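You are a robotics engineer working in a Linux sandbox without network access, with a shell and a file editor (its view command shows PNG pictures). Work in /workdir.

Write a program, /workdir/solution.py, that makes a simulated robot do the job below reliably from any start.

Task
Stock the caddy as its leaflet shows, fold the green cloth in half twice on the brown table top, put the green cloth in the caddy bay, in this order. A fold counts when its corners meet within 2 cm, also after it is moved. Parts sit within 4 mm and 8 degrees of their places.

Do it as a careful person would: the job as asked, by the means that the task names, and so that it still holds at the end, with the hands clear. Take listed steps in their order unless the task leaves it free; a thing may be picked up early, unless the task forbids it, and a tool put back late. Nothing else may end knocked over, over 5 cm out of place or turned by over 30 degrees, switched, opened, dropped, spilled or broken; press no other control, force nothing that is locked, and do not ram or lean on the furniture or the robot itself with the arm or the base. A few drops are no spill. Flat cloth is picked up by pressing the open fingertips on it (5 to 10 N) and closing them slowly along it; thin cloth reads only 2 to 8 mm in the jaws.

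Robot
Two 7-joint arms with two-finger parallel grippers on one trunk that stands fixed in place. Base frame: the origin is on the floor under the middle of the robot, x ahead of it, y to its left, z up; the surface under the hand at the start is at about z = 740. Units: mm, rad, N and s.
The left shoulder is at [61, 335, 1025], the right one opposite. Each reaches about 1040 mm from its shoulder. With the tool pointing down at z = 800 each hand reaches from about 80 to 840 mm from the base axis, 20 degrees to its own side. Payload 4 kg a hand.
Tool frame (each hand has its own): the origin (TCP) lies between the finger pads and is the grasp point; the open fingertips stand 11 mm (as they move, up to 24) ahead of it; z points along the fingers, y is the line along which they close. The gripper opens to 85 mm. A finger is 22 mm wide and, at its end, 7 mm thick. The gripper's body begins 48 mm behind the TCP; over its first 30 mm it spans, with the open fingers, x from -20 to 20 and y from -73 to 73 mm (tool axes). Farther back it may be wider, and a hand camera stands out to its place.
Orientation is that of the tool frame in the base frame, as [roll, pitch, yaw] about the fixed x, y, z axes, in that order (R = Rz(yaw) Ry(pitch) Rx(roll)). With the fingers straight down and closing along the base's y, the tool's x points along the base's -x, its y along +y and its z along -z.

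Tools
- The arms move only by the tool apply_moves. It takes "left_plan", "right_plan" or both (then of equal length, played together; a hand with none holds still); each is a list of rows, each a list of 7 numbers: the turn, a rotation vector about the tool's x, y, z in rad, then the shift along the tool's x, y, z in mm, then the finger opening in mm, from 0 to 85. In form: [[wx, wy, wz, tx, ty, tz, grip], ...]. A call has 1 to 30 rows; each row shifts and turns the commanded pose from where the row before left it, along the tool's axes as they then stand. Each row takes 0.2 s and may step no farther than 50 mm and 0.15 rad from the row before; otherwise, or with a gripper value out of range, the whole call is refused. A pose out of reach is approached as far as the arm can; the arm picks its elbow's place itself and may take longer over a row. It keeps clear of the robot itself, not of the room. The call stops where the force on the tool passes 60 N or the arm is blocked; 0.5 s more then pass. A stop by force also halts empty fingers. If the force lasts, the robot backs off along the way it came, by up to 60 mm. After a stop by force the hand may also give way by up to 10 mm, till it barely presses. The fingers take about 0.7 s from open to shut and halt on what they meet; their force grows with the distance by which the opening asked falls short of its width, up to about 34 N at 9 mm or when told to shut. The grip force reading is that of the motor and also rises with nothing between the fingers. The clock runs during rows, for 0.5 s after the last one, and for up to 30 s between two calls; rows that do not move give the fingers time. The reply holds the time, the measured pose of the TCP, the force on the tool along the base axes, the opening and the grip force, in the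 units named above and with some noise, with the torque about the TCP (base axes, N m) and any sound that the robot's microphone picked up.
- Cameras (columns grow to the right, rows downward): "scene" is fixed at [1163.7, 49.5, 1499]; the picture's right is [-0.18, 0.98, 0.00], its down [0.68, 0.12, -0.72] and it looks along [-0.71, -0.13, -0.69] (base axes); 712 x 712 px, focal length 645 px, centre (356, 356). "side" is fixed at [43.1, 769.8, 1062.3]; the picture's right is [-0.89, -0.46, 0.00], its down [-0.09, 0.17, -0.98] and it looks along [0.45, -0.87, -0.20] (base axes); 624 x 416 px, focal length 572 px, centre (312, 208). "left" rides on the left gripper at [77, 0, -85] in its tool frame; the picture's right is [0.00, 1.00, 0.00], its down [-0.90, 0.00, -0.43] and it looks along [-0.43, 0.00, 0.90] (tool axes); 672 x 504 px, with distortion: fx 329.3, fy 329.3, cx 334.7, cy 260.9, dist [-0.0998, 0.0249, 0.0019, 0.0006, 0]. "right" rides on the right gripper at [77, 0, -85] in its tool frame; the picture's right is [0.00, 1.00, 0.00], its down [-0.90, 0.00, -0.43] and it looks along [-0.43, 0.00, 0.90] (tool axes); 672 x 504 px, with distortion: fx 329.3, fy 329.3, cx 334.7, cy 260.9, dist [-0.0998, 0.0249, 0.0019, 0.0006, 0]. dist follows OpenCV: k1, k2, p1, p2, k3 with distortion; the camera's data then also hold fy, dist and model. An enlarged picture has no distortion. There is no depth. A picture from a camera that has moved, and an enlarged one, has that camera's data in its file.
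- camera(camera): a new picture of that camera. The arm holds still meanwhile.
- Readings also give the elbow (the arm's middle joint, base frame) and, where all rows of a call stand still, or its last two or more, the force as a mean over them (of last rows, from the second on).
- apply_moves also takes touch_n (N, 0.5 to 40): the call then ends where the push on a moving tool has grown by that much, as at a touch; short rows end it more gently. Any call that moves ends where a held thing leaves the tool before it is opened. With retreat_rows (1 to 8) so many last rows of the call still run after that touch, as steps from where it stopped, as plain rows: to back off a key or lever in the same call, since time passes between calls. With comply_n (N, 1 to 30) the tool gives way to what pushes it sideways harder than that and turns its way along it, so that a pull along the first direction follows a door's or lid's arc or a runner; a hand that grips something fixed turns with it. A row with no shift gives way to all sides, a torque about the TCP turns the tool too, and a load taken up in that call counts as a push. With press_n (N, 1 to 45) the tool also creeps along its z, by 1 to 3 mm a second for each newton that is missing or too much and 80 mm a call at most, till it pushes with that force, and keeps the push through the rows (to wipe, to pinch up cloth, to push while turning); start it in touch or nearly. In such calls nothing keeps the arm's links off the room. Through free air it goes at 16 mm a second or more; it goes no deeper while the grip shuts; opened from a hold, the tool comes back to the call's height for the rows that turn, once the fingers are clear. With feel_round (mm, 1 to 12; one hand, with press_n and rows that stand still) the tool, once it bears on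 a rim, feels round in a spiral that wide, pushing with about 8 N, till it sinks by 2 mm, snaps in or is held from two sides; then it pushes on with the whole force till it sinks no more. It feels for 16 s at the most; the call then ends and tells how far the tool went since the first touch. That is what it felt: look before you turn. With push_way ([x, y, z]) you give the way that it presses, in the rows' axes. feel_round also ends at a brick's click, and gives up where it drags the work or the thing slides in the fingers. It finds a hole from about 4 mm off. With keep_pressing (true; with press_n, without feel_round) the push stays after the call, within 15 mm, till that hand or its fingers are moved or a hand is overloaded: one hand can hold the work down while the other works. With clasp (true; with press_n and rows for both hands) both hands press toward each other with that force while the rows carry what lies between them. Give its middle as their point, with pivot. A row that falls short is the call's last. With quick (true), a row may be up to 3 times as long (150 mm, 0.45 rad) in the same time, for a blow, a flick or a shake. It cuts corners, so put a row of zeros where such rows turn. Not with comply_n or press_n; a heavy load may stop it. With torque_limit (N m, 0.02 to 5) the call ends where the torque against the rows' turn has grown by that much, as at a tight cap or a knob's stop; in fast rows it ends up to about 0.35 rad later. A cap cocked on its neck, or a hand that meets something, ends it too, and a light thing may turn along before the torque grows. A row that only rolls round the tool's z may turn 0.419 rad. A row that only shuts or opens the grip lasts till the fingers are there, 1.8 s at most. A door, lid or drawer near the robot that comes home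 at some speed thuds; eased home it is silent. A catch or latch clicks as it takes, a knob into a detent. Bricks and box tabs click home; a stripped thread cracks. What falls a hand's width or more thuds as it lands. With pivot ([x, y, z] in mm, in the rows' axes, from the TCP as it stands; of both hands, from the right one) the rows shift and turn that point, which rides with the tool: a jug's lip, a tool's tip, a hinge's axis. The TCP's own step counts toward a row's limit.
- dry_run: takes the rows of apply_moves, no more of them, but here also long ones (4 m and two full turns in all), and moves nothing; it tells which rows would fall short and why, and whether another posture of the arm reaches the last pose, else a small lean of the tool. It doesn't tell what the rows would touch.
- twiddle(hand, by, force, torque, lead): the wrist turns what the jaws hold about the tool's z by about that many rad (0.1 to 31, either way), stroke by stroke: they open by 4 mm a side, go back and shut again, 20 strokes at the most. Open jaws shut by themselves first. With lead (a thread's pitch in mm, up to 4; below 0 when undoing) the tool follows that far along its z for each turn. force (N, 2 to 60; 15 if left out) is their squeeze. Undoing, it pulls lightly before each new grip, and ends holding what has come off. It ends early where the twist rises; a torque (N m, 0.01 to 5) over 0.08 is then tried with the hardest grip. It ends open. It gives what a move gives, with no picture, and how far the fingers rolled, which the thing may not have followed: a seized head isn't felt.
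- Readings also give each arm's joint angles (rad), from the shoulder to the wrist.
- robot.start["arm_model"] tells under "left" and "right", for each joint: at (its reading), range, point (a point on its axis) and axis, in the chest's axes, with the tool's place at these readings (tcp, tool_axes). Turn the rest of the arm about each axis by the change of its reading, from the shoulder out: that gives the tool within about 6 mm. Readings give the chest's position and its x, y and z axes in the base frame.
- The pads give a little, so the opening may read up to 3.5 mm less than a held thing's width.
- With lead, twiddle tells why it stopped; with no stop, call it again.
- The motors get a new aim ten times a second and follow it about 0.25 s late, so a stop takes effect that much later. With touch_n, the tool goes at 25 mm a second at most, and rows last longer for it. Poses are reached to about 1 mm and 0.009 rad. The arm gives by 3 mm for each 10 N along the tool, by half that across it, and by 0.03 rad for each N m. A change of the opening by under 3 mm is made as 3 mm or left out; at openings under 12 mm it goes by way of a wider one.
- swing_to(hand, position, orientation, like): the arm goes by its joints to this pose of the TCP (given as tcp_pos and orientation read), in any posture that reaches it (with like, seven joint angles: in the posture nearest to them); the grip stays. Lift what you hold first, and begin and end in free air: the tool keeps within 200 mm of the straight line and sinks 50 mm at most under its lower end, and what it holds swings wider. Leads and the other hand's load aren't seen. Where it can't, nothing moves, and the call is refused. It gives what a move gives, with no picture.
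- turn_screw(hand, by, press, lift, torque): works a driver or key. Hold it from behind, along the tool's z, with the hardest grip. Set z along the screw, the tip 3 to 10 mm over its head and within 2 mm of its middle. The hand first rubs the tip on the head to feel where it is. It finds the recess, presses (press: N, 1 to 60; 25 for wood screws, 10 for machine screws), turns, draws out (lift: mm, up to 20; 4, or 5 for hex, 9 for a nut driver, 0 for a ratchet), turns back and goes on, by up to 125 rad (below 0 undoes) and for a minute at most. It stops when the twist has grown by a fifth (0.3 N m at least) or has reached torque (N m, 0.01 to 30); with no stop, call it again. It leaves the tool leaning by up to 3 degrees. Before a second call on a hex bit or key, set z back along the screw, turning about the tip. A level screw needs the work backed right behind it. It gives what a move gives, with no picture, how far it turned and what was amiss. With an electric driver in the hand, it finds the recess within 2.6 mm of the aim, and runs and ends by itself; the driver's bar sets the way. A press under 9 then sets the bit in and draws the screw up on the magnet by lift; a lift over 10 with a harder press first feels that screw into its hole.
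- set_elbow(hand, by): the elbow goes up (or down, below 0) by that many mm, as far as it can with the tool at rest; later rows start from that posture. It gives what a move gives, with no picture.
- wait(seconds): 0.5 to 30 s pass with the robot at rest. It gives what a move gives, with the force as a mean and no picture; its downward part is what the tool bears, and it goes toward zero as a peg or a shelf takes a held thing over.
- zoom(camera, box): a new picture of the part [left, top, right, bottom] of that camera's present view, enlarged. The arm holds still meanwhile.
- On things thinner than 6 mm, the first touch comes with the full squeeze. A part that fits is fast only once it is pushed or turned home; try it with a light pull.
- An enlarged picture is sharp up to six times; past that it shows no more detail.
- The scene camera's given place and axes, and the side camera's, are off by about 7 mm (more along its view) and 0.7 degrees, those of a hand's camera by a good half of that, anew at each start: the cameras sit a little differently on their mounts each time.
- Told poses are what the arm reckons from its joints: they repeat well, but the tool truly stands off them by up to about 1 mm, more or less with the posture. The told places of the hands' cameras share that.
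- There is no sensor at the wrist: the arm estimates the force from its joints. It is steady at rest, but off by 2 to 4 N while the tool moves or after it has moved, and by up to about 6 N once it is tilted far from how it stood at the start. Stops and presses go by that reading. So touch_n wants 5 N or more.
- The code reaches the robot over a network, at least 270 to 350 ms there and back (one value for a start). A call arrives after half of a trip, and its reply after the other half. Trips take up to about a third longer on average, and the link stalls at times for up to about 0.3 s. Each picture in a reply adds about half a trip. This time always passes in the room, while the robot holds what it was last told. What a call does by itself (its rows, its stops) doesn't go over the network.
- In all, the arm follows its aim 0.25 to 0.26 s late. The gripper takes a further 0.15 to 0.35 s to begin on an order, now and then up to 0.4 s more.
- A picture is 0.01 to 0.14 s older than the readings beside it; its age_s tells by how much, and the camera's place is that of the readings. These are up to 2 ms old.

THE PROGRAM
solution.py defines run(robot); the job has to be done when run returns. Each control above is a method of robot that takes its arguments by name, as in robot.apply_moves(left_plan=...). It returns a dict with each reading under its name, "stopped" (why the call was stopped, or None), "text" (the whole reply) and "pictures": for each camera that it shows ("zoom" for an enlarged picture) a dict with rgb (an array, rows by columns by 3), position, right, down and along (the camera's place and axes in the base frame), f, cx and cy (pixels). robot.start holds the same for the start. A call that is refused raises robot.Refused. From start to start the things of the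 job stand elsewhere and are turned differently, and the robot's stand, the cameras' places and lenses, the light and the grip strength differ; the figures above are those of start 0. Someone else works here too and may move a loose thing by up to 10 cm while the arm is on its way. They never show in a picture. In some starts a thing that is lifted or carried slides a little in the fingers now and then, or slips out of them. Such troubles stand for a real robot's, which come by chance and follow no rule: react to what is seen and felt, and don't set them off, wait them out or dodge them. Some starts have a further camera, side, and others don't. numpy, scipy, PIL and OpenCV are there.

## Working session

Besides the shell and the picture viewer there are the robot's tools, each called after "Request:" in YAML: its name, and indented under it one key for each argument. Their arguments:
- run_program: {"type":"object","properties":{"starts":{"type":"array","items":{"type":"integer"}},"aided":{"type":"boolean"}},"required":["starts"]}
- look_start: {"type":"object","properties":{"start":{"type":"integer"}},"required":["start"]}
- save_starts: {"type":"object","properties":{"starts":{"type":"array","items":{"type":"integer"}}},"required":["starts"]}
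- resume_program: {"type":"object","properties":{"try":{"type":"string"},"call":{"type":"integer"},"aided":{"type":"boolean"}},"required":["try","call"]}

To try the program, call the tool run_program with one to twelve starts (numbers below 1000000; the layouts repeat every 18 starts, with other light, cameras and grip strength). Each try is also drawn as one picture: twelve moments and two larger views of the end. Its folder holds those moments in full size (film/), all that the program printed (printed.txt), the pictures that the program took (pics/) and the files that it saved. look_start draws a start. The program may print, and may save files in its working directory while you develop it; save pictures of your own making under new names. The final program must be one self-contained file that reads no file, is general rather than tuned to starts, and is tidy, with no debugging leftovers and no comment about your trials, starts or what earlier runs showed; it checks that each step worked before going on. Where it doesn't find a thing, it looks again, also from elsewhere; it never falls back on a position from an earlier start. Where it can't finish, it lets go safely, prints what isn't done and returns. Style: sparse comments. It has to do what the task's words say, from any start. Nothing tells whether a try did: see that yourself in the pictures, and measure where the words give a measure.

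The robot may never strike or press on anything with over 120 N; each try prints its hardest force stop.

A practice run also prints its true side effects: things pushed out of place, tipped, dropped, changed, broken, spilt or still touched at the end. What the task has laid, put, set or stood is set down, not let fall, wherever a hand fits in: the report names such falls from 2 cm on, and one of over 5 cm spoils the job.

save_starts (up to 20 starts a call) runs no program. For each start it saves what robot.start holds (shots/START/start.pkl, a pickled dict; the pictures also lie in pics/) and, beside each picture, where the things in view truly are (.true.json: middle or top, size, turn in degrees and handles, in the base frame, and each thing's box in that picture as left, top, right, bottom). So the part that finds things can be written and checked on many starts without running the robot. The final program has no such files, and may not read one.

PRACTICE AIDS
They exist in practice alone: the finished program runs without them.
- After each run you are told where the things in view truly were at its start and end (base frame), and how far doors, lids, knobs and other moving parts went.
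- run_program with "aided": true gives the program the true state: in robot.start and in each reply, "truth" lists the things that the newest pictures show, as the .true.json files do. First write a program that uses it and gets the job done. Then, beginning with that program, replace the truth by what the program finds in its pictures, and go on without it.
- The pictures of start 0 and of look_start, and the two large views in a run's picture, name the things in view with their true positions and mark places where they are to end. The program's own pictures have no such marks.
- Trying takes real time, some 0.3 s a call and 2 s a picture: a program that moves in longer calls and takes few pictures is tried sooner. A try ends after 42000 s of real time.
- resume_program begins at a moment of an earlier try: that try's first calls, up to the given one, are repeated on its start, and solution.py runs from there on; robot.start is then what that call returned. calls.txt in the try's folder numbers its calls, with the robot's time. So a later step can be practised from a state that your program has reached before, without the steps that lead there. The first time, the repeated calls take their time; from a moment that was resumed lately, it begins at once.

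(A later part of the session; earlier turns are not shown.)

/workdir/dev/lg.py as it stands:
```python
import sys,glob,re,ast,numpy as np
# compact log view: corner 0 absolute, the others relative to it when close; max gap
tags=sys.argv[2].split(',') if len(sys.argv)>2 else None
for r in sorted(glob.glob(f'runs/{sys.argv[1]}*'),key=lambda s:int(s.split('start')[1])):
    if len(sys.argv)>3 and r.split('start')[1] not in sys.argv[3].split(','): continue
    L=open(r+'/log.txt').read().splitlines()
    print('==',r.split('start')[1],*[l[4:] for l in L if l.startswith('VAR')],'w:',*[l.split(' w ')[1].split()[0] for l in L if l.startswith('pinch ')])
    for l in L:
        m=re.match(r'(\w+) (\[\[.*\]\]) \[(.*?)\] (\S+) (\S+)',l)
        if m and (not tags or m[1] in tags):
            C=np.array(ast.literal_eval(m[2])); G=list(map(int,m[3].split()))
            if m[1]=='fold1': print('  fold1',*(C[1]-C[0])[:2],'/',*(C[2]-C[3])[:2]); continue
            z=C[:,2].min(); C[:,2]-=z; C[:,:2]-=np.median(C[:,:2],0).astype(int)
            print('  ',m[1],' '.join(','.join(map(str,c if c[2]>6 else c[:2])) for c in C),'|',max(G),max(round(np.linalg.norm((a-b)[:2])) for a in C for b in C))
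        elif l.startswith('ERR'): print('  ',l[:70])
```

```bash
cd /workdir; cat src/a_head.py src/b_view.py src/e_arm.py
```

```text
"""Stocks the caddy, folds the green cloth twice and lays it in the caddy's bay."""
from itertools import product

import cv2
import numpy as np
from scipy.optimize import least_squares
from scipy.spatial.transform import Rotation

X, Y, Z = np.eye(3)
TABLE = 740.0
HANDS = ('left', 'right')


class Failed(Exception):
    """The job cannot go on."""


class Mishap(Failed):
    """A step went wrong, and may be tried again."""


def at(p, z):
    return np.array([p[0], p[1], z], float)


def unit(v):
    return v / np.linalg.norm(v)


def dist(p, q):
    return float(np.hypot(p[0] - q[0], p[1] - q[1]))


def heading(angle):
    return np.array([np.cos(angle), np.sin(angle), 0.0])


def angle_of(v):
    return float(np.arctan2(v[1], v[0]))


def wrap(angle, period=2 * np.pi):
    return (angle + period / 2) % period - period / 2


def rotation(vector):
    return cv2.Rodrigues(np.array(vector, float))[0]


def ring(n):
    a = np.arange(n) * 2 * np.pi / n
    return np.c_[np.cos(a), np.sin(a), 0 * a]


def tip_reach(grip):
    """How far the fingertips stand ahead of the TCP at this opening."""
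    return float(np.interp(grip, [0, 15, 30, 40, 50, 55, 71, 85], [24, 23.9, 23.3, 22.1, 20.6, 19.8, 15.8, 11]))


# ---------------------------------------------------------------- pictures

# Colours, told by log(red / green), log(blue / green) and the log of the brightness against the picture's median.
TONES = {
    'red': lambda a, b, light: (a + b > 0.24) & (a > 0.4),
    'yellow': lambda a, b, light: (2 * a + b < -0.08) & (a > -0.08) & (b < -0.22),
    'grey': lambda a, b, light: (b - a > -0.3) & (b - a < 0.2) & (b > -0.2) & (a > -0.13) & (light < 0.05),
    'blue': lambda a, b, light: (b - a > 0.27) & (b > 0.08),
    'green': lambda a, b, light: (a < -0.04) & (a + b < -0.17),
}
CONTRASTS = {'red': (1, -1.75, 0.75), 'yellow': (-0.6, 1.5, -1), 'grey': (-1, 0, 1), 'blue': (-1, 0, 1)}
MOUNT_SPREAD = np.array([3, 3, 7, 0.005, 0.005, 0.005])


class View:
    """A picture with its camera. `mount` is the camera's shift and turn from its told place."""

    def __init__(self, picture, mount=None, grip=None):
        self.rgb = picture['rgb'].astype(np.float32)
        self.told = np.array(picture['position'], float)
        self.axes = np.array([picture['right'], picture['down'], picture['along']], float).T
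        self.focal = np.array([picture['f'], picture.get('fy', picture['f'])], float)
        self.centre = np.array([picture['cx'], picture['cy']], float)
        self.lens = np.array(picture.get('dist', np.zeros(5)), float)
        self.mount = np.zeros(6) if mount is None else mount
        self.clear = np.pad(np.ones(np.subtract(self.rgb.shape[:2], 4), bool), 2)
        if grip is not None:
            self.clear &= ~self.fingers(grip)
        r, g, b = np.log(cv2.GaussianBlur(self.rgb, (0, 0), 0.8) + 4).transpose(2, 0, 1)
        self.hues, self.shades, self.tones = (r - g, b - g, g - np.median(g)), 40 * np.log(self.rgb + 10), {}

    def pose(self, mount=None):
        mount = self.mount if mount is None else mount
        return self.told + self.axes @ mount[:3], self.axes @ rotation(mount[3:])

    @property
    def eye(self):
        return self.pose()[0]

    def local(self, points):
        eye, axes = self.pose()
        return (np.asarray(points, float) - eye) @ axes

    def project(self, points):
        d = self.local(points)
        depth = np.maximum(d[..., 2], 1.0)
        x, y = d[..., 0] / depth, d[..., 1] / depth
        k1, k2, p1, p2, k3 = self.lens
        r = np.minimum(x * x + y * y, 3.0)
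        x, y = x * k + 2 * p1 * x * y + p2 * (r + 2 * x * x), y * k + p1 * (r + 2 * y * y) + 2 * p2 * x * y
        return np.stack([x, y], -1) * self.focal + self.centre

    def ray(self, pixel):
        """The point one unit ahead of the camera, in its frame, that this pixel shows."""
        matrix = np.array([[self.focal[0], 0, self.centre[0]], [0, self.focal[1], self.centre[1]], [0, 0, 1]])
        return np.append(cv2.undistortPoints(np.array([[pixel]], float), matrix, self.lens), 1.0)

    def sample(self, points, image=None):
        """The picture's values at a two-dimensional array of points."""
        uv = np.clip(self.project(points) - 0.5, -9, 9999).astype(np.float32)
        return cv2.remap(self.rgb if image is None else image, uv, None, cv2.INTER_LINEAR,
                         borderMode=cv2.BORDER_REPLICATE)

    def fingers(self, grip):
        """Mask of the pixels in which a hand camera sees the fingers, with some margin."""
        v, u = np.indices(self.rgb.shape[:2])
        right, down = (u - self.centre[0]) / self.focal[0], (v - self.centre[1]) / self.focal[1]
        right, down = (1 - self.lens[0] * (right ** 2 + down ** 2)) * np.array([right, down])
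        inward, mask = np.maximum(0.902 * down + 0.431, 1e-6), False
        for gap in (64, 77, 90):
            y, z = abs(right) * gap / inward, (0.902 - 0.431 * down) * gap / inward - 85
            outer = grip / 2 + np.interp(z, [-45, -38, -10, 10], [70, 44, 30, 19])
            mask = mask | (z < tip_reach(grip) + 3) & (y > grip / 2 - 4) & (y < outer)
        return mask

    def shows(self, points):
        """Which points lie in the picture and not behind the hand's own fingers."""
        uv = np.clip(np.nan_to_num(self.project(points)), 0, np.subtract(self.clear.shape[::-1], 1)).astype(int)
        return self.clear[uv[..., 1], uv[..., 0]]

    def hull(self, points):
        return cv2.convexHull(self.project(points).astype(np.float32))

    def hidden(self, points, covers):
        """Which points fall within the picture of one of these convex bodies, each given by points."""
        hulls = [self.hull(cover) for cover in covers]
        return np.array([any(cv2.pointPolygonTest(hull, tuple(pixel), False) > 0 for hull in hulls)
                         for pixel in self.project(points)])

    def lift(self, local, z, mount=None):
        """Where the rays through points in the camera's frame meet the height z."""
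        eye, axes = self.pose(mount)
        rays = local @ axes.T
        return eye + rays * ((z - eye[2]) / rays[..., 2])[..., None]

    def tone(self, name):
        """Mask of the pixels that have the named colour."""
        if name not in self.tones:
            self.tones[name] = TONES[name](*self.hues).astype(np.float32)
        return self.tones[name]

    def contrast(self, name):
        """A grey picture in which the named colour is bright against what surrounds it."""
        return self.rgb @ np.array(CONTRASTS[name], np.float32)

    def edges(self, points, normals, image, reach, least):
        """Finds along each normal where a grey `image` falls, or a colour one changes, most steeply.

        Gives the hits and which of them are sound."""
        def fall(a, b):
            return a - b if image.ndim == 2 else np.linalg.norm(a - b, axis=-1)

        steps = np.linspace(-reach, reach, 41)
        line = points[:, None] + steps[:, None] * normals[:, None]
        values = cv2.GaussianBlur(self.sample(line, image), (9, 1), 1.6)
        slope = fall(values[:, :-2], values[:, 2:])
        best = np.clip(np.argmax(slope, 1), 1, 37)
        rows = np.arange(len(points))
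        before, peak, after = (slope[rows, best + k] for k in (-1, 0, 1))
        nudge = np.clip((after - before) / (2 * np.maximum(2 * peak - before - after, 1e-6)), -1, 1)
        hits = points + ((best + nudge - 19) * reach / 20)[:, None] * normals
        drop = fall(values[rows, np.maximum(best - 7, 0)], values[rows, np.minimum(best + 9, 40)])
        return hits, (drop > least) & (best > 1) & (best < 37) & self.shows(hits)


def grid(low, high, pitch, z):
    """Points of a level grid, indexed [x, y]."""
    x, y = np.meshgrid(np.arange(low[0], high[0], pitch), np.arange(low[1], high[1], pitch), indexing='ij')
    return np.stack([x, y, np.full(x.shape, float(z))], -1)


# ---------------------------------------------------------------- the arms

DOWN = np.diag([-1.0, 1.0, -1.0])
LEVEL = np.zeros(3)
CRUISE = 895.0


def attitude(yaw, lean=LEVEL):
    """Tool axes: fingers down, turned by yaw, then tipped so that the hand's body leans along `lean` (rad)."""
    return rotation(np.cross(Z, lean)) @ rotation(yaw * Z) @ DOWN


def yaw_and_lean(axes):
    flat = at(-axes[:, 2], 0)
    lean = flat / max(np.linalg.norm(flat), 1e-9) * np.arctan2(np.linalg.norm(flat), -axes[2, 2])
    return angle_of((rotation(-np.cross(Z, lean)) @ axes @ DOWN)[:, 0]), lean


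class Arm:
    """One arm. A pose is [x, y, z, yaw, lean (3), grip]; waypoints are dicts that change some of it."""
    WRIST, REACH = 310.0, 716.0

    def __init__(self, rig, name):
        self.rig, self.name = rig, name
        self.model = rig.robot.start['arm_model'][name]
        self.chest = np.array(rig.reading['chest position'], float)
        self.shoulder = self.joints(self.model['at'])[2][1] + self.chest
        self.home = np.array([380, np.sign(self.shoulder[1]) * 480, 1020])
        self.mount, self.grip = np.zeros(6), 85.0

    def read(self, key):
        return np.array(self.rig.reading[f'{self.name}_{key}'], float)

    @property
    def position(self):
        return self.read('tcp_pos')

    @property
    def axes(self):
        return Rotation.from_euler('xyz', self.read('orientation')).as_matrix()

    @property
    def width(self):
        return float(self.read('grip_width'))

    def to_wrist(self, position, lean=LEVEL):
        return position - self.WRIST * attitude(0, lean)[:, 2] - self.shoulder

    def roll(self, position, yaw, lean=LEVEL):
        """The yaw counted from the arm's own plane. The last joint cannot pass 0."""
        return (yaw - angle_of(self.to_wrist(position, lean))) % (2 * np.pi)

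    def reaches(self, position, yaw, lean=LEVEL):
        return (np.linalg.norm(self.to_wrist(position, lean)) < self.REACH
                and 0.5 < self.roll(position, yaw, lean) < 2 * np.pi - 0.5)

    def pulled_in(self, position, lean=LEVEL):
        """The nearest place at this height that is well within reach."""
        wrist = self.to_wrist(position, lean)
        room = np.sqrt((self.REACH - 10) ** 2 - wrist[2] ** 2)
        return position - unit(at(wrist, 0)) * max(0, np.hypot(*wrist[:2]) - room)

    def pose(self):
        yaw, lean = yaw_and_lean(self.axes)
        return self.changed(np.r_[self.position, yaw, lean, self.grip], {})

    def changed(self, pose, waypoint):
        yaw, lean, grip = waypoint.get('yaw', pose[3]), waypoint.get('lean', pose[4:7]), waypoint.get('grip', pose[7])
        position = np.array(waypoint.get('to', pose[:3]), float) + waypoint.get('by', 0)
        if 'tip' in waypoint:
            position = waypoint['tip'] - attitude(yaw, lean)[:, 2] * tip_reach(grip)
        position[2] = waypoint.get('z', position[2])
        return np.r_[position, angle_of(self.to_wrist(position, lean)) + self.roll(position, yaw, lean), lean, grip]

    def go(self, *waypoints, **options):
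        return self.rig.go({self: waypoints}, **options)

    def joints(self, angles):
        """Tool place and axes, and the joints' points and axes, from the chest."""
        turn, shift, points, axes = np.eye(3), np.zeros(3), [], []
        for point, axis, change in zip(self.model['point'], self.model['axis'], np.subtract(angles, self.model['at'])):
            point, axis = np.array(point), unit(np.array(axis))
            points.append(turn @ point + shift)
            axes.append(turn @ axis)
            step = rotation(axis * change)
            shift, turn = turn @ (point - step @ point) + shift, turn @ step
        return (turn @ self.model['tcp'] + shift, turn @ np.array(self.model['tool_axes']).T,
                np.array(points), np.array(axes))

    def swing(self, position):
        """Goes there with the elbow straight up, the posture that `roll` and `reaches` reckon with."""
        goal = attitude(np.pi + np.sign(self.read('joint angles')[6]) * np.pi / 2)
        angles = np.array([np.sign(self.model['axis'][0][2]) * angle_of(self.to_wrist(position)), 0.7, 0, 1.4, 0, 1, 0])
        for _ in range(80):
            tcp, tool, points, axes = self.joints(angles)
            miss = np.r_[(position - self.chest - tcp) / 300, Rotation.from_matrix(goal @ tool.T).as_rotvec()]
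            jacobian = np.r_[np.cross(axes, tcp - points).T / 300, axes.T] * [1, 1, 0, 1, 1, 1, 1]
            step = jacobian.T @ np.linalg.solve(jacobian @ jacobian.T + 1e-3 * np.eye(6), miss)
            angles += step / max(1, abs(step).max() / 0.4)
        self.rig.call('swing_to', hand=self.name, position=position.tolist(), like=wrap(angles).tolist(),
                      orientation=Rotation.from_matrix(goal).as_euler('xyz').tolist())

    def look(self):
        picture = self.rig.robot.camera(camera=self.name)['pictures'][self.name]
        keep(self, picture)  #dev
        return View(picture, self.mount, self.width)

    def vantage(self, target, yaw, height):
        """Where the TCP goes for the camera to see the target from that high, clear of the fingers."""
        return self.pulled_in(at(target, TABLE + height - 85) + heading(yaw) * (77 - 0.2 * height))

    def fly(self, position, yaw, lean=LEVEL, **more):
        """Goes there over everything that stands on the table."""
        here, height = self.pose(), max(position[2], CRUISE)
        self.go(dict(to=self.pulled_in(at(here, max(here[2], CRUISE)), here[4:7])),
                dict(to=self.pulled_in(at(position, height), lean), yaw=yaw, lean=lean, **more), dict(to=position))

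    def look_at(self, target, yaw, height):
        position = self.vantage(target, yaw, height)
        roll = self.roll(position, yaw)
        self.fly(position, yaw + np.clip(roll, 0.55, 2 * np.pi - 0.55) - roll)
        return self.look()

    def park(self):
        self.fly(self.home, np.pi, grip=85)


class Rig:
    def __init__(self, robot):
        self.robot, self.reading = robot, robot.start
        self.left, self.right = Arm(self, 'left'), Arm(self, 'right')

    def start_views(self):
        mounts = {arm.name: arm.mount for arm in (self.left, self.right)}
        return [View(picture, mounts.get(name), 85 if name in mounts else None)
                for name, picture in self.robot.start['pictures'].items()]

    def fixed_views(self):
        """New pictures of the cameras that stand in the room."""
        return [View(self.robot.camera(camera=name)['pictures'][name])
                for name in self.robot.start['pictures'] if name not in HANDS]

    def call(self, control, **arguments):
        try:
            self.reading = getattr(self.robot, control)(**arguments)
        except self.robot.Refused as refusal:
            raise Failed(f'{control} was refused: {refusal}') from None
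        if self.reading['stopped']: note('STOP', self.reading['stopped'])  #dev
        return self.reading['stopped']

    def play(self, plans, **options):
        for arm, rows in plans.items():
            arm.grip = rows[-1][6]
        return self.call('apply_moves', **{f'{arm.name}_plan': np.array(rows, float).tolist()
                                           for arm, rows in plans.items()}, **options)

    def go(self, paths, step=45, turn=0.14, rest=0, **options):
        """Moves the arms together through their waypoints. With touch_n, tells whether a touch ended it."""
        poses = {arm: [arm.pose()] for arm in paths}
        for waypoints in zip(*paths.values()):
            legs = {arm: (poses[arm][-1], arm.changed(poses[arm][-1], w)) for arm, w in zip(paths, waypoints)}
            count = int(max(max(np.linalg.norm((b - a)[:3]) / step, np.linalg.norm((b - a)[3:7]) / turn)
                            for a, b in legs.values())) + 1
            for arm, (a, b) in legs.items():
                poses[arm] += [np.r_[p[:7], b[7]] for p in np.linspace(a, b, count + 1)[1:]]
        rows = {}
        for arm, path in poses.items():
            path += path[-1:] * rest
            frames = [attitude(p[3], p[4:7]) for p in path]
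            rows[arm] = [[*Rotation.from_matrix(f.T @ g).as_rotvec(), *f.T @ (q - p)[:3], q[7]]
                         for p, q, f, g in zip(path, path[1:], frames, frames[1:])]
        for first in range(0, len(path) - 1, 30):
            stopped = self.play({arm: rows[arm][first:first + 30] for arm in rows}, **options)
            if stopped and 'touch_n' in options:
                return True
            if stopped:
                raise Mishap(f'a move was stopped: {stopped}')
            for arm, path in poses.items():
                goal = path[min(first + 30, len(path) - 1)]
                turned = Rotation.from_matrix(arm.axes.T @ attitude(goal[3], goal[4:7])).magnitude()
                if np.linalg.norm(arm.position - goal[:3]) > 15 or turned > 0.1:
                    note('SHORT', goal, self.reading['text'])  #dev
                    raise Mishap(f'the {arm.name} hand fell short of a pose')
        return False
```

```bash
cd /workdir; cat src/g_fold.py src/d_sheet.py; cat dev/shim.py dev/build.sh
```

```text
# ---------------------------------------------------------------- folding

class Folding:
    """Folds the cloth beside the caddy. `away` and `left` are the caddy's axes, as the robot faces them."""

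    def __init__(self, rig, caddy):
        self.rig, self.caddy = rig, caddy
        self.turn = wrap(caddy.pose[2], np.pi)
        self.away, self.left = heading(self.turn), heading(self.turn + np.pi / 2)

    def point(self, away, left, z):
        """A point counted from the middle of the bay."""
        return at(self.caddy.bay + away * self.away + left * self.left, z)

    def pinch(self, arms, opening, force=7, still=None, drop=0):
        """Presses the open fingertips on the cloth and closes them along it.

        The finger toward `still` stays put; the other, already lower by `drop`, keeps that much lower."""
        self.rig.play({arm: [[0] * 6 + [opening]] * 3 for arm in arms}, press_n=force)
        widths = [*np.linspace(opening, 12, int((opening - 12) / 6) + 2), 0]
        plans = {}
        for arm in arms:
            side = 0 if still is None else np.sign(arm.axes[:, 1] @ still)
            plans[arm] = []
            for a, b in zip(widths, widths[1:]):
                turn = side * drop * (1 / (max(a, 12) + 7) - 1 / (max(b, 12) + 7)) * X
                shift = [0, side * a / 2, tip_reach(a) - 0.01] - rotation(turn) @ [0, side * b / 2, tip_reach(b)]
                plans[arm].append([*turn, *shift, b])
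            plans[arm] += [[0] * 7] * 3
        self.rig.play(plans, press_n=force)
        for a in arms: note('pinch', a.name, a.position, 'F', a.read('contact_force'), 'w', a.width, a.read('finger_force'))  #dev
        self.rig.play({arm: [[0, 0, 0, 0, 0, -force, 0]] for arm in arms})
        for a in arms: note('  eased', a.position, a.read('contact_force'))  #dev

    def survey(self, place):
        """Pictures of the flat cloth from three sides set the left camera's mount. Gives a Sheet and the corners."""
        arm = self.rig.left
        for _ in range(4):
            view = arm.look_at(place, np.pi, 470)
            seen = spot_cloth([view])
            seen = spot_cloth(self.rig.fixed_views()) if seen is None else seen
            if seen is None or dist(seen, place) > 45:
                place = place + 120 * Y if seen is None else seen
                continue
            sheet = Sheet(view, seen)
            views = [arm.look_at(sheet.centre, sheet.turn() + k * np.pi / 2, 470) for k in (1, 3)]
            corners = calibrate_on_cloth([sheet] + [Sheet(v, seen) for v in views], arm.mount)
            note('cloth', corners is not None and (corners - true_corners(self.rig))[:, :2].ravel(), arm.mount * [1, 1, 1, 57, 57, 57])  #dev
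            if corners is not None:
                return Sheet(view, seen), corners
        raise Failed('the cloth was not found lying flat')

    def plan_first_fold(self, grips, front):
        """Where the crease is laid, and how far the right hand must lean out: within reach, and in line with the bay."""
        left, right = self.rig.left, self.rig.right
        across, half = unit(grips[left] - grips[right]), dist(*grips.values()) / 2
        options = []
        for out in np.arange(0, 0.61, 0.1):
            if not right.reaches(at(grips[right], 800), angle_of(-across), -out * across):
                continue
            for away in range(-20, -260, -10):
                for side in range(340, 450, 20):
                    crease = self.point(away, side, 0)
                    start, lean = at(crease + 215 * self.away, 925), -0.25 * self.away
                    if (crease[0] - half * abs(self.left[0]) > front
                            and right.reaches(start - half * self.left, self.turn - np.pi / 2, lean - out * self.left)
                            and left.reaches(start + half * self.left, self.turn - np.pi / 2, lean)
                            and left.reaches(self.point(away + 90, side - 170, 830), np.pi)
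                            and right.reaches(self.point(away + 80, side, 800), np.pi)):
                        options.append((-abs(away + 85) - 600 * out - abs(side - 360), out, crease))
        if not options:
            raise Failed('there is no room within reach to fold the cloth')
        return max(options, key=lambda o: o[0])[1:]

    def first_fold(self, sheet, corners):
        """Both hands pinch the middle line, lift it till the halves hang together and lay them down toward the robot."""
        rig, left, right = self.rig, self.rig.left, self.rig.right
        ends = {left: corners[2:].mean(0), right: corners[:2].mean(0)}
        across, sides = unit(ends[left] - ends[right]), {left: 1, right: -1}
        grips = {arm: sheet.edge(corners.mean(0), s * across) - 32 * s * across for arm, s in sides.items()}
        front = min(corners[:, 0].min(), self.caddy.centre[0] - Caddy.HALF[0]) + 15
        out, crease = self.plan_first_fold(grips, front)
        outs, half = {left: 0, right: -out}, dist(*grips.values()) / 2
        note('plan', out, (crease - self.caddy.bay) @ rotation(self.turn * Z), crease, front)  #dev
        for arm in sides:
            lean = outs[arm] * across
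            arm.fly(arm.pulled_in(at(grips[arm], 860) + 100 * lean, lean), angle_of(-across), lean, grip=45)
        if not all(sheet.unmoved(arm.look(), grips[arm]) for arm in sides):
            raise Mishap('the cloth is not where it was')
        rig.go({arm: [dict(tip=at(grips[arm], z + 11 * abs(outs[arm]))) for z in (770, 745)] for arm in sides})
        self.pinch(sides, 45)
        rig.go({arm: [dict(by=28 * Z)] for arm in sides}, step=25)

        def lay(away, z):
            return {arm: dict(tip=at(crease + away * self.away + s * (half - 11 * abs(outs[arm])) * self.left, z),
                              yaw=self.turn - np.pi / 2, lean=outs[arm] * self.left - 0.25 * self.away)
                    for arm, s in sides.items()}

        path = [lay(*p) for p in ((215, 900), (215, 890), (170, 868), (135, 852), (66, 793), (0, 744))]
        rig.go({arm: [poses[arm] for poses in path] for arm in sides}, step=20)
        rig.go({arm: [dict(grip=25)] for arm in sides})
        rig.go({arm: [dict(by=35 * Z - 12 * self.away), dict(by=60 * Z)] for arm in sides}, step=35)
        gaps(rig, 'fold1')  #dev
        right.park()
        return crease + 76 * self.away

    def measure(self, arm, place, height):
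        """The folded cloth's outline and corners, from above."""
        for _ in range(3):
            sheet = Sheet(arm.look_at(place, self.turn + np.pi, height), place, TABLE + 4)
            corners = sheet.corners(self.turn)
            if np.isfinite(corners).all():
                return sheet, corners
            place, height = sheet.centre, height + 40
        raise Mishap('the cloth is partly hidden')

    def take_end(self, place, inset, opening, lean, drop, force):
        arm = self.rig.left
        arm.go(dict(grip=85))
        sheet, corners = self.measure(arm, place, 320)
        note('strip', sheet.area, (corners - true_corners(self.rig)[[0, 0, 2, 2]])[:, :2].ravel())  #dev
        across = unit(corners[2] - corners[1])
        inward = np.cross(Z, across)
        middle = (corners[1] + corners[2]) / 2 + 62 * inward
        held = sheet.edge(middle, -across) + inset * across
        flap, start = dist(held, middle), held - opening / 2 * across
        note('  flap', flap, 'old', dist(corners[1], corners[2]) / 2 - 49.5)  #dev
        arm.fly(at(start, 830), angle_of(inward), grip=opening)
        arm.go(dict(tip=at(start, 749), lean=-(lean + drop / (opening + 7)) * across))
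        self.pinch([arm], opening, force, across, drop)
        gaps(self.rig, 'pinched')  #dev
        return middle, flap, across

    def second_fold(self, place, *how):
        """The left hand takes both layers at the strip's right end and turns them over onto the left end."""
        arm = self.rig.left
        middle, flap, across = self.take_end(place, *how)
        arc = ((-0.9, 27, -0.05), (-0.55, 82, 0), (-0.15, 118, 0), (0.15, 118, 0.24), (0.6, 75, 0.48), (0.92, 27, 0.6),
               (1, 14, 0.6))
        arm.go(*[dict(tip=at(middle + s * flap * across, 743 + z), lean=tilt * across) for s, z, tilt in arc], step=20)
        arm.go(dict(grip=20))
        arm.go(dict(by=35 * across + 15 * Z), dict(by=10 * across + 100 * Z), step=15)
        gaps(self.rig, 'fold2')  #dev
        return middle + 14 * np.cross(Z, across) + 91 * across

    def stow(self, sheet, inset=25, opening=42, tilt=0.08, off=0, high=0):
        """The right hand takes the pile by its last crease and draws it over the caddy's wall into the bay."""
        arm, left, yaw = self.rig.right, self.left, self.turn + np.pi
        middle = sheet.centre + off * self.away
        edge = sheet.edge(middle, -left)
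        arm.fly(at(edge, 860), yaw, grip=opening)
        seen = Sheet(arm.look(), middle, TABLE + 10).edge(middle, -left)
        note('edge', (seen - edge)[:2])  #dev
        if dist(seen, edge) > 15:
            raise Mishap('the cloth is not where it was')
        start = seen + (inset - opening / 2 * np.cos(tilt)) * left
        arm.go(dict(tip=at(start, 790), lean=-tilt * left), dict(tip=at(start, 754 + 8 * tilt)))
        self.pinch([arm], opening, 10, left)
        gaps(self.rig, 'Apinch')  #dev
        arm.look()  #dev
        path = [dict(tip=at(seen + (inset - 18) * left, 765), lean=-max(0.2, tilt) * left)]
        path += [dict(tip=self.point(off, side, z), lean=-lean * left) for side, z, lean in (
            ((190, 790, 0.5), (130, 815, 0.4), (75, 850, 0.3), (25, 862, 0.3), (-20, 835, 0.3), (-53, 795, 0.25)),
            ((220, 820, 0.3), (150, 860, 0.2), (90, 885, 0.2), (35, 885, 0.2), (-15, 845, 0.3), (-53, 798, 0.25)))[high]]
        arm.go(*path[:3], step=20); gaps(self.rig, 'atwall')  #dev
        arm.go(*path[3:5], step=20); gaps(self.rig, 'over')  #dev
        arm.go(*path[5:], dict(tip=self.point(off, -78, 760), lean=-0.08 * left), step=15)
        gaps(self.rig, 'laid')  #dev
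        arm.go(dict(grip=16))
        arm.go(dict(by=45 * Z), step=25)
        gaps(self.rig, 'bay')  #dev


# ---------------------------------------------------------------- the cloth

CLOTH = np.array([305.0, 365.0])


def disc(radius):
    return cv2.getStructuringElement(cv2.MORPH_ELLIPSE, (2 * radius + 1,) * 2)


def largest(mask):
    """The mask's largest patch, without holes."""
    contours = cv2.findContours(mask.astype(np.uint8), cv2.RETR_EXTERNAL, cv2.CHAIN_APPROX_NONE)[0]
    patch = np.zeros(mask.shape, np.uint8)
    return cv2.drawContours(patch, [max(contours, key=cv2.contourArea)], -1, 1, -1) if contours else patch


def spot_cloth(views):
    """The middle of the green that the pictures show on the table, or None."""
    cells = grid((280, -600), (1000, 750), 4, TABLE)
    green = sum(v.sample(cells, v.tone('green')) * v.shows(cells) for v in views) > 0.5
    patch = cells[largest(cv2.morphologyEx(green.astype(np.uint8), cv2.MORPH_CLOSE, disc(2))) > 0]
    return patch.mean(0) if len(patch) > 300 else None


class Sheet:
    """The cloth's outline in one picture, laid on the height z: a point for each square millimetre."""

    def __init__(self, view, around, z=TABLE + 1.5):
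        cells = grid(around - 380, around + 380, 1, z)
        shown = view.shows(cells)
        green = (view.sample(cells, view.tone('green')) > 0.5) & shown
        green = largest(cv2.morphologyEx(cv2.morphologyEx(green.astype(np.uint8), cv2.MORPH_CLOSE, disc(5)),
                                         cv2.MORPH_OPEN, disc(2)))
        if green.sum() < 3000:
            raise Failed('the cloth is not in view')
        # A pale stripe may run along the edge; it is less red than the table.
        red, near = view.sample(cells, view.hues[0]), cv2.dilate(green, disc(6)) > 0
        table = np.percentile(red[(cv2.dilate(green, disc(14)) > 0) & ~near & shown], 70)
        pale = (red < table - 0.17) & (view.sample(cells, view.hues[1]) < 0.05) & near & shown
        self.view, self.cells, self.mask = view, cells, largest(pale | (green > 0))
        self.points = cells[self.mask > 0]
        self.centre, self.area = self.points.mean(0), len(self.points)

    def edge(self, origin, way):
        """Where the line from the origin along `way` leaves the cloth."""
        offsets = self.points - origin
        along = (offsets @ way)[abs(offsets @ np.cross(Z, way)) < 8]
        if len(along) < 200:
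            raise Failed('the cloth lies oddly')
        return origin + way * (np.sort(along)[-48:].mean() + 1.5)

    def unmoved(self, view, near):
        """Whether a later picture shows the outline still in its place round that point."""
        close = (np.linalg.norm((self.cells - near)[..., :2], axis=-1) < 170) & view.shows(self.cells)
        green = view.sample(self.cells, view.tone('green'))
        inner, outer = (change(self.mask, disc(8)) != change(self.mask, disc(20)) for change in (cv2.erode, cv2.dilate))
        note('  unmoved', (inner & close).sum(), green[inner & close].mean(), green[outer & close].mean())  #dev
        return green[inner & close].sum() > 0.8 * (inner & close).sum() > 400 and green[outer & close].mean() < 0.1

    def turn(self):
        """The direction of the sides that run most nearly away from the robot."""
        return wrap(np.radians(cv2.minAreaRect(self.points[:, :2].astype(np.float32))[2]), np.pi / 2)

    def corners(self, turn):
        """Near right, far right, far left and near left; NaN for one that is hidden."""
        found = []
        for way in (heading(turn + np.pi / 4 * k) for k in (-3, -1, 1, 3)):
            corner = self.points[np.argpartition(self.points @ way, -100)[-100:]].mean(0) + 6 * way
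            found.append(corner if self.view.shows(corner + 9 * ring(8)).all() else np.full(3, np.nan))
        return np.array(found)


def sound_corners(corners):
    """The flat cloth's corners, with one that is hidden or rucked up rebuilt from the rest. None if they don't fit."""
    sides = np.roll(corners, -1, 0) - corners
    misfit = np.nan_to_num(abs(np.linalg.norm(sides, axis=1) - np.tile(CLOTH, 2)), nan=99)
    if np.all(misfit < 9):
        return corners
    loose = [k for k in range(4) if misfit[k - 3] < 9 and misfit[k - 2] < 9]
    if not loose:
        return None
    k, corners = min(loose, key=lambda k: abs(sides[k - 3] @ sides[k - 2])), corners.copy()
    corners[k] = corners[k - 1] + corners[k - 3] - corners[k - 2]
    return corners


def calibrate_on_cloth(sheets, mount):
    """Sets the camera's `mount` so that its pictures of the flat cloth agree. Gives the corners, or None."""
    turn = sheets[0].turn()
    rays = [s.view.local(s.corners(turn)) for s in sheets]

    def lifted(x):
        seen = np.array([s.view.lift(r, TABLE + 1.5, x) for s, r in zip(sheets, rays)])
        return seen, np.nansum(seen, 0) / np.where(np.isfinite(seen).any(0), np.isfinite(seen).sum(0), np.nan)

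    def misses(x):
        seen, corners = lifted(x)
        sides = np.linalg.norm(corners - np.roll(corners, -1, 0), axis=1) - np.tile(CLOTH, 2)
        return np.nan_to_num(np.r_[(seen - corners)[..., :2].ravel(), sides, x / MOUNT_SPREAD * 0.7])

    x = least_squares(misses, mount, loss='soft_l1', x_scale=MOUNT_SPREAD).x
    fit = least_squares(misses, x, loss='cauchy', x_scale=MOUNT_SPREAD)
    seen, corners = lifted(fit.x)
    if (np.linalg.norm(seen - corners, axis=-1) < 3).sum() < 8:
        return None
    mount[:] = fit.x
    return sound_corners(corners)


# ---- dev shim
import builtins, time, pickle
np.set_printoptions(precision=1, suppress=True, linewidth=200)
LOG = open('log.txt', 'w'); T0 = time.time(); KEPT = []; _TR = {}
def note(*a): builtins.print(*a, file=LOG, flush=True)
def TRUTH(rig):
    for t in rig.reading.get('truth') or []: _TR[t['name']] = t
    return _TR
def keep(arm, picture):
    KEPT.append(dict(hand=arm.name, pic={k: v for k, v in picture.items() if k != 'rgb'}, mount=arm.mount.copy(), width=arm.width,
                     pos=arm.position, axes=arm.axes, time=arm.rig.reading['time_s'], truth={k: v for k, v in TRUTH(arm.rig).items() if 'mailer' not in k}))
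    pickle.dump(KEPT, open('kept.pkl', 'wb'))
def told(rig, part, foot, tag):
    t = TRUTH(rig).get(part.name)
    if t: note('  ', tag, part.name[:6], 'pic', len(KEPT) - 1, 'err', None if foot is None else foot + part.axis * part.height / 2 - t['centre'], 'tilt', t.get('tilt'), 't', rig.reading['time_s'])
LAY={0: [440, 133, 1047], 1: [513, 178, 1006], 2: [452, 84, 1089], 3: [518, 167, 1016], 4: [451, 91, 1085], 5: [507, 197, 997], 6: [376, 18, 991], 7: [498, 218, 982], 8: [450, 91, 1073], 9: [456, 56, 983], 10: [453, 77, 1071], 11: [376, -6, 1084], 12: [534, 100, 1018], 13: [375, 29, 1032], 14: [512, 181, 1012], 15: [432, 159, 1090], 16: [453, 82, 1039], 17: [376, 10, 1022]}
def layout(robot):
    p=np.array(robot.start['left_tcp_pos']); return min(LAY,key=lambda k:np.linalg.norm(p-LAY[k]))
def true_corners(rig): return np.array(TRUTH(rig)['green cloth']['own_corners'])
def gaps(rig, tag):
    if 'green cloth' not in TRUTH(rig): return note(tag, 't', rig.reading['time_s'])
    C = true_corners(rig); t = TRUTH(rig)['green cloth']
    note(tag, C.astype(int).tolist(), np.array([np.linalg.norm(C[i]-C[j]) for i, j in [(0,1),(3,2),(0,3),(1,2),(0,2),(1,3)]]).round().astype(int), t['top_z'], t['lies_open'], 't', rig.reading['time_s'], 'wall', round(time.time()-T0))
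def peek(rig, P, half=170, cam='scene'):
    pic = rig.robot.start['pictures'].get(cam)
    if pic is None: return
    v = View(pic); u = v.project(P); k = half * v.focal[0] / v.local(P)[2]; H, W = pic['rgb'].shape[:2]
    box = [int(max(0, u[0]-k)), int(max(0, u[1]-k)), int(min(W, u[0]+k)), int(min(H, u[1]+k))]
    if box[2] - box[0] > 20 and box[3] - box[1] > 20: rig.robot.zoom(camera=cam, box=box)
CAD = {0:(570,-308),1:(617,-214),2:(559,-338),3:(586,-272),4:(513,-364),5:(610,-221),6:(521,-358),7:(538,-224),8:(556,-333),9:(604,-321),10:(553,-318),11:(550,-361),12:(587,-319),13:(600,-366),14:(668,-265),15:(571,-253),16:(568,-298),17:(545,-367)}
def layout(rig): return min(CAD, key=lambda k: dist(CAD[k], TRUTH(rig)['blue caddy']['centre']))
#!/bin/bash
# build.sh exp.py : dev build
cd /workdir; cat src/[a-y]_*.py dev/shim.py "$@" > solution.py; python3 -m pyflakes solution.py 2>/dev/null | head; python3 -c "compile(open('solution.py').read(),'s','exec')"
```

```bash
cd /workdir; python3 dev/lg.py 016 Te28,Tf28,Tg28,Th28,Ti22,Ttop,back,fold2,S13,Apinch,laid,bay | cut -c1-150
```

```text
== 90 0 {0: 0.35} e36 (18, 36, 0.08, 0, 1) w: 2.8 2.5 2.5 1.7 2.0 3.1 7.3
   Te28 0,-207 -24,-141,69 1,151 0,142 | 358 358
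   back 0,-186 -19,-175 2,184 1,175 | 370 370
   Tf28 3,-203 -35,-144,57 0,152 0,144 | 355 355
   back 2,-186 -16,-174 0,183 0,175 | 369 369
   Tg28 5,-219 -35,-139,51 0,149 0,140 | 368 368
   back 5,-187 -6,-174 0,183 0,174 | 370 370
   fold2 3,-4,20 4,3 -3,7 -3,-2 | 23 13
   S13 2,12,13 8,-2 -2,2 -2,-6 | 23 18
   Apinch 17,-1,11 5,2 -5,6 -5,-3 | 25 23
   laid 36,-32 7,4 -6,5 -7,-5 | 56 56
   bay 35,-32 6,4 -6,4 -7,-5 | 55 55
== 92 2 {1: 0.35, 2: 0.5} e36 (20, 40, 0.3, -12, 0) w: 2.2 2.2 3.7 7.8 2.2 3.3 4.1
   Tf28 -20,-135,87 -20,-147,91 22,144 21,135 | 308 294
   back -26,-176 -14,-178,11 15,184 14,176 | 363 363
   Tg28 -14,-220 -41,-140,60 17,146 15,141 | 367 367
   back -9,-193 -35,-168 12,174 10,169 | 368 368
   Th28 -11,-227 -26,-130,83 16,134 12,130 | 362 362
   back -13,-193 -38,-169 18,170 14,168 | 364 364
   fold2 4,-93,26 -10,-1,16 2,4 -2,2 | 100 97
   S13 13,-47,17 -11,-2,16 2,4 -2,2 | 54 52
   Apinch 16,-43,18 -11,-2,16 2,4 -2,2 | 52 49
   laid 26,-33,16 -11,-5,16 2,5,7 -2,5 | 50 47
   bay 27,-31,15 -11,-4,16 2,4,7 -2,5 | 49 47
== 93 3 {2: 0.62} e36 (18, 36, 0.08, -25, 0) w: 2.7 2.3 4.3 2.3 2.7 0.0
   Tg28 21,-131,77 6,-154,74 -6,140 -5,132 | 303 294
   back 18,-161 22,-189 -18,169 -19,162 | 360 360
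   Th28 33,-206 -5,-142,93 1,150 0,143 | 357 357
   back 29,-182 6,-170,8 -6,178 -7,171 | 362 362
   Ti22 39,-213 -10,-138,64 1,145 0,139 | 360 360
   back 40,-182 -2,-169,8 2,172 -1,169 | 356 356
   fold2 40,-181 -2,-168,8 2,171 -1,168 | 354 354
   S13 40,-181 -2,-168,8 2,171 -1,168 | 354 354
   ERR Mishap('the cloth is not where it was') Traceback (most recent cal
== 94 4 {2: 0.35} e42 (18, 36, 0.08, -25, 1) w: 2.4 2.8 4.4 9.2
   ERR Failed('the stain bottle could not be seated') Traceback (most rec
   Tg28 -16,-139,80 -15,-148,89 16,148 15,140 | 310 298
   back -7,-171 -8,-185,12 10,177 8,171 | 363 362
   Th28 -10,-214 -18,-138,82 12,143 10,137 | 358 358
   ERR Mishap('the left hand fell short of a pose') Traceback (most recen
== 95 5 {0: 0.74, 1: 0.35} e36 (20, 40, 0.3, 0, 1) w: 2.3 2.3 4.0 2.9 4.0 3.6 4.8
   Th28 -16,-146,81 -20,-136,73 18,144 16,136 | 302 292
   back -28,-183 -12,-178 14,185 13,178 | 370 370
   Ti22 -25,-132,77 -14,-142,85 15,140 14,133 | 296 283
   back -39,-182,8 -14,-171 17,179 15,172 | 365 365
   Ttop -30,-135,74 -29,-131,89 31,139 29,131 | 290 281
   back -19,-158 -22,-188 21,166 19,158 | 357 357
   fold2 -26,11,22 -9,-33,8 12,4 10,-4 | 49 47
   S13 -22,30 2,11 1,-10 -1,-18 | 52 52
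   Apinch -13,21 2,11 1,-11 -1,-19 | 42 42
   laid 0,9 0,7 -2,-8 0,-28 | 37 37
   bay 1,9 0,7 -1,-8 0,-28 | 37 37
== 96 6 {0: 0.5, 1: 0.62} e42 (20, 40, 0.3, 0, 0) w: 2.7 1.9 6.8
   ERR Failed('the roller sleeve could not be seated') Traceback (most re
   Th28 20,-128,59 -10,-162,63 0,137 0,129 | 306 299
   back 11,-156,7 18,-190 -11,164 -11,156 | 355 355
   ERR Mishap('the left hand fell short of a pose') Traceback (most recen
== 98 8 {1: 0.5} e36 (18, 36, 0.08, -12, 1) w: 2.1 2.1 8.0 3.8 8.0
   Ti22 -5,-222 -17,-136,88 5,145 5,136 | 367 367
   back -4,-182 -8,-177 5,186 5,177 | 368 368
   Ttop -30,-148,86 -15,-138,86 16,147 15,139 | 310 299
   back -21,-183 -6,-179 8,185 7,179 | 369 369
   Te28 -4,-199 -46,-141,69 12,141 5,141 | 340 340
   ERR Mishap('the left hand fell short of a pose') Traceback (most recen
== 99 9 {2: 0.74, 0: 0.35} e42 (20, 40, 0.3, -25, 1) w: 2.5 2.9 6.8 4.3
   ERR Failed('the stain bottle was not found') Traceback (most recent ca
   Ttop -9,-216 -14,-136,82 12,142 10,136 | 359 359
   back -8,-186 -14,-168 11,173 8,169 | 360 360
   Te28 -8,-224 -43,-134,66 12,138 9,135 | 363 363
   ERR Mishap('the left hand fell short of a pose') Traceback (most recen
== 100 10 {2: 0.5, 0: 0.62} e36 (20, 40, 0.3, -25, 0) w: 3.2 2.9 6.1 3.5
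   ERR Failed('the stain bottle was not found') Traceback (most recent ca
   Ttop 9,-208 -10,-136,70 0,144 0,136 | 352 352
   back 9,-178 -5,-167 1,172 -1,167 | 350 350
   Te28 1,-125,114 -8,-132,92 2,130 0,125 | 279 262
   ERR Mishap('the left hand fell short of a pose') Traceback (most recen
== 101 11 {0: 0.62} e42 (18, 36, 0.08, 0, 0) w: 2.4 2.8 2.4 3.1 3.5
   Te28 5,-215 -27,-141,64 1,149 0,142 | 364 364
   back 6,-197 -4,-161 1,169 0,162 | 366 366
   Tf28 6,-227 -19,-133,64 1,142 0,134 | 369 369
   back 8,-199 -3,-163 1,171 0,163 | 370 370
   Tg28 10,-224 -22,-135,64 1,140 -1,136 | 364 364
   ERR Mishap('the left hand fell short of a pose') Traceback (most recen
== 104 14 {1: 0.74} e42 (18, 36, 0.08, -12, 0) w: 2.3 2.3 3.2 3.7 2.8 2.8 2.8
   Ti22 -3,-218 -18,-145,96 3,153 3,145 | 371 371
   back -3,-186 -2,-178 2,186 2,178 | 372 372
   Ttop -5,-128,74 -14,-152,74 6,136 6,128 | 298 289
   back -11,-173 -6,-177 7,178 6,173 | 355 355
   Te28 -42,-158,34 -12,-133,110 16,137 13,133 | 302 301
   back -13,-180 -4,-179,12 7,183 4,179 | 364 364
   fold2 -1,-19,21 3,1,9 1,4 -2,0 | 30 23
   S13 5,-12,16 2,1,8 -1,4 -4,0 | 23 17
   Apinch 15,-26,14 2,0,7 -1,4 -4,1 | 36 34
   laid 57,-41 2,0,16 -1,1,15 -1,0,7 | 73 72
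   bay 56,-40 1,0,16 -1,1,15 -2,0,7 | 72 70
== 106 16 {1: 0.62, 2: 0.74} e42 (20, 40, 0.3, -12, 1) w: 2.1 2.7 4.0 6.1 2.3 4.0 3.1
   ERR Failed('the stain bottle could not be seated') Traceback (most rec
   Tf28 -13,-218 -40,-139,62 15,148 13,140 | 367 367
   back -12,-182 -19,-177 15,185 13,177 | 368 368
   Tg28 -13,-223 -27,-134,85 15,143 13,135 | 367 367
   back -12,-182 -20,-177 15,185 13,177 | 368 368
   Th28 -12,-220 -23,-134,94 14,141 12,134 | 362 362
   back -12,-180 -22,-177 15,184 13,177 | 365 365
   fold2 -7,-1,21 2,7 1,1 -1,-6 | 22 13
   S13 -5,2,30 6,5 1,-2 -1,-10 | 33 17
   Apinch 3,2,17 3,4 -2,-2 -4,-9 | 21 15
   laid 33,-16 2,4 -2,3 -3,-3 | 40 40
   bay 33,-16 2,4 -2,3 -3,-4 | 40 40
```

```bash
cd /workdir; ls runs | sed 's/_start.*//' | uniq -c; grep -h -E "^pinch |eased" runs/016_start90/log.txt runs/016_start104/log.txt | cut -c1-140
```

```text
      1 002
      1 003
      3 004
      1 005
      3 006
      6 007
      6 008
     12 009
     12 010
     12 012
     12 013
     12 014
     12 015
     12 016
pinch left [550.4 278.9 765.1] F [-1.7 -0.8  6.9] w 2.8 3.7
pinch right [539.3 -22.2 765. ] F [-0.8  0.6  7. ] w 2.5 10.0
  eased [549.  279.4 766.9] [ 1.1 -0.2 -2.2]
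  eased [537.  -23.5 766.3] [-0.9  0.1 -0.3]
pinch left [ 577.2 -111.4  765.5] F [-2.5 -2.  21.4] w 2.5 9.4
  eased [ 574.  -106.9  768.3] [-0.5 -0.6 -1.2]
pinch left [ 576.1 -116.6  765.8] F [-0.3 -0.9 14.6] w 1.7 42.7
  eased [ 573.7 -114.6  767.3] [ 1.8 -0.8  1. ]
pinch left [ 579.9 -117.3  765.6] F [-2.  -2.3 21. ] w 2.0 14.2
  eased [ 577.  -112.7  769.2] [ 0.3  0.  -1.6]
pinch left [ 578.3 -116.6  765.2] F [-0.6 -4.3 19. ] w 3.1 42.7
  eased [ 575.7 -110.2  767.1] [-0.1 -0.4  0.8]
pinch right [568.4  46.1 766.8] F [ 0.4 -2.6 10.1] w 7.3 22.2
  eased [565.9  45.6 770.4] [ 0.3  0.  -0.2]
pinch left [597.7 359.5 766.4] F [-0.6 -0.4  6.4] w 2.3 10.0
pinch right [615.   57.8 765.3] F [-0.1  0.5  7.7] w 2.3 9.1
  eased [596.7 359.7 769.4] [ 1.5 -0.1 -1.3]
  eased [613.7  56.5 765.8] [ 1.3  1.9 -0.6]
pinch left [608.2 -75.7 767. ] F [-1.4 -6.4 20.8] w 3.2 10.5
  eased [605.2 -70.1 770.7] [-0.2 -0.2  0.9]
pinch left [608.  -53.6 767.5] F [-0.9 -6.  19.3] w 3.7 9.2
  eased [604.2 -47.1 769.7] [-0.5 -0.4  0.4]
pinch left [605.6 -93.7 766.6] F [-1.  -1.9 22.7] w 2.8 37.1
  eased [601.6 -88.8 769.6] [0.6 0.1 1.5]
pinch left [ 605.  -106.5  766.7] F [-0.2 -3.2 13.9] w 2.8 35.2
  eased [ 602.5 -102.   768.2] [-1.  -0.6  0.2]
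pinch right [590.4  29.2 766.5] F [ 1.  -3.3  9.2] w 2.8 37.1
  eased [588.3  29.3 769.5] [ 1.4  0.1 -0.3]
```

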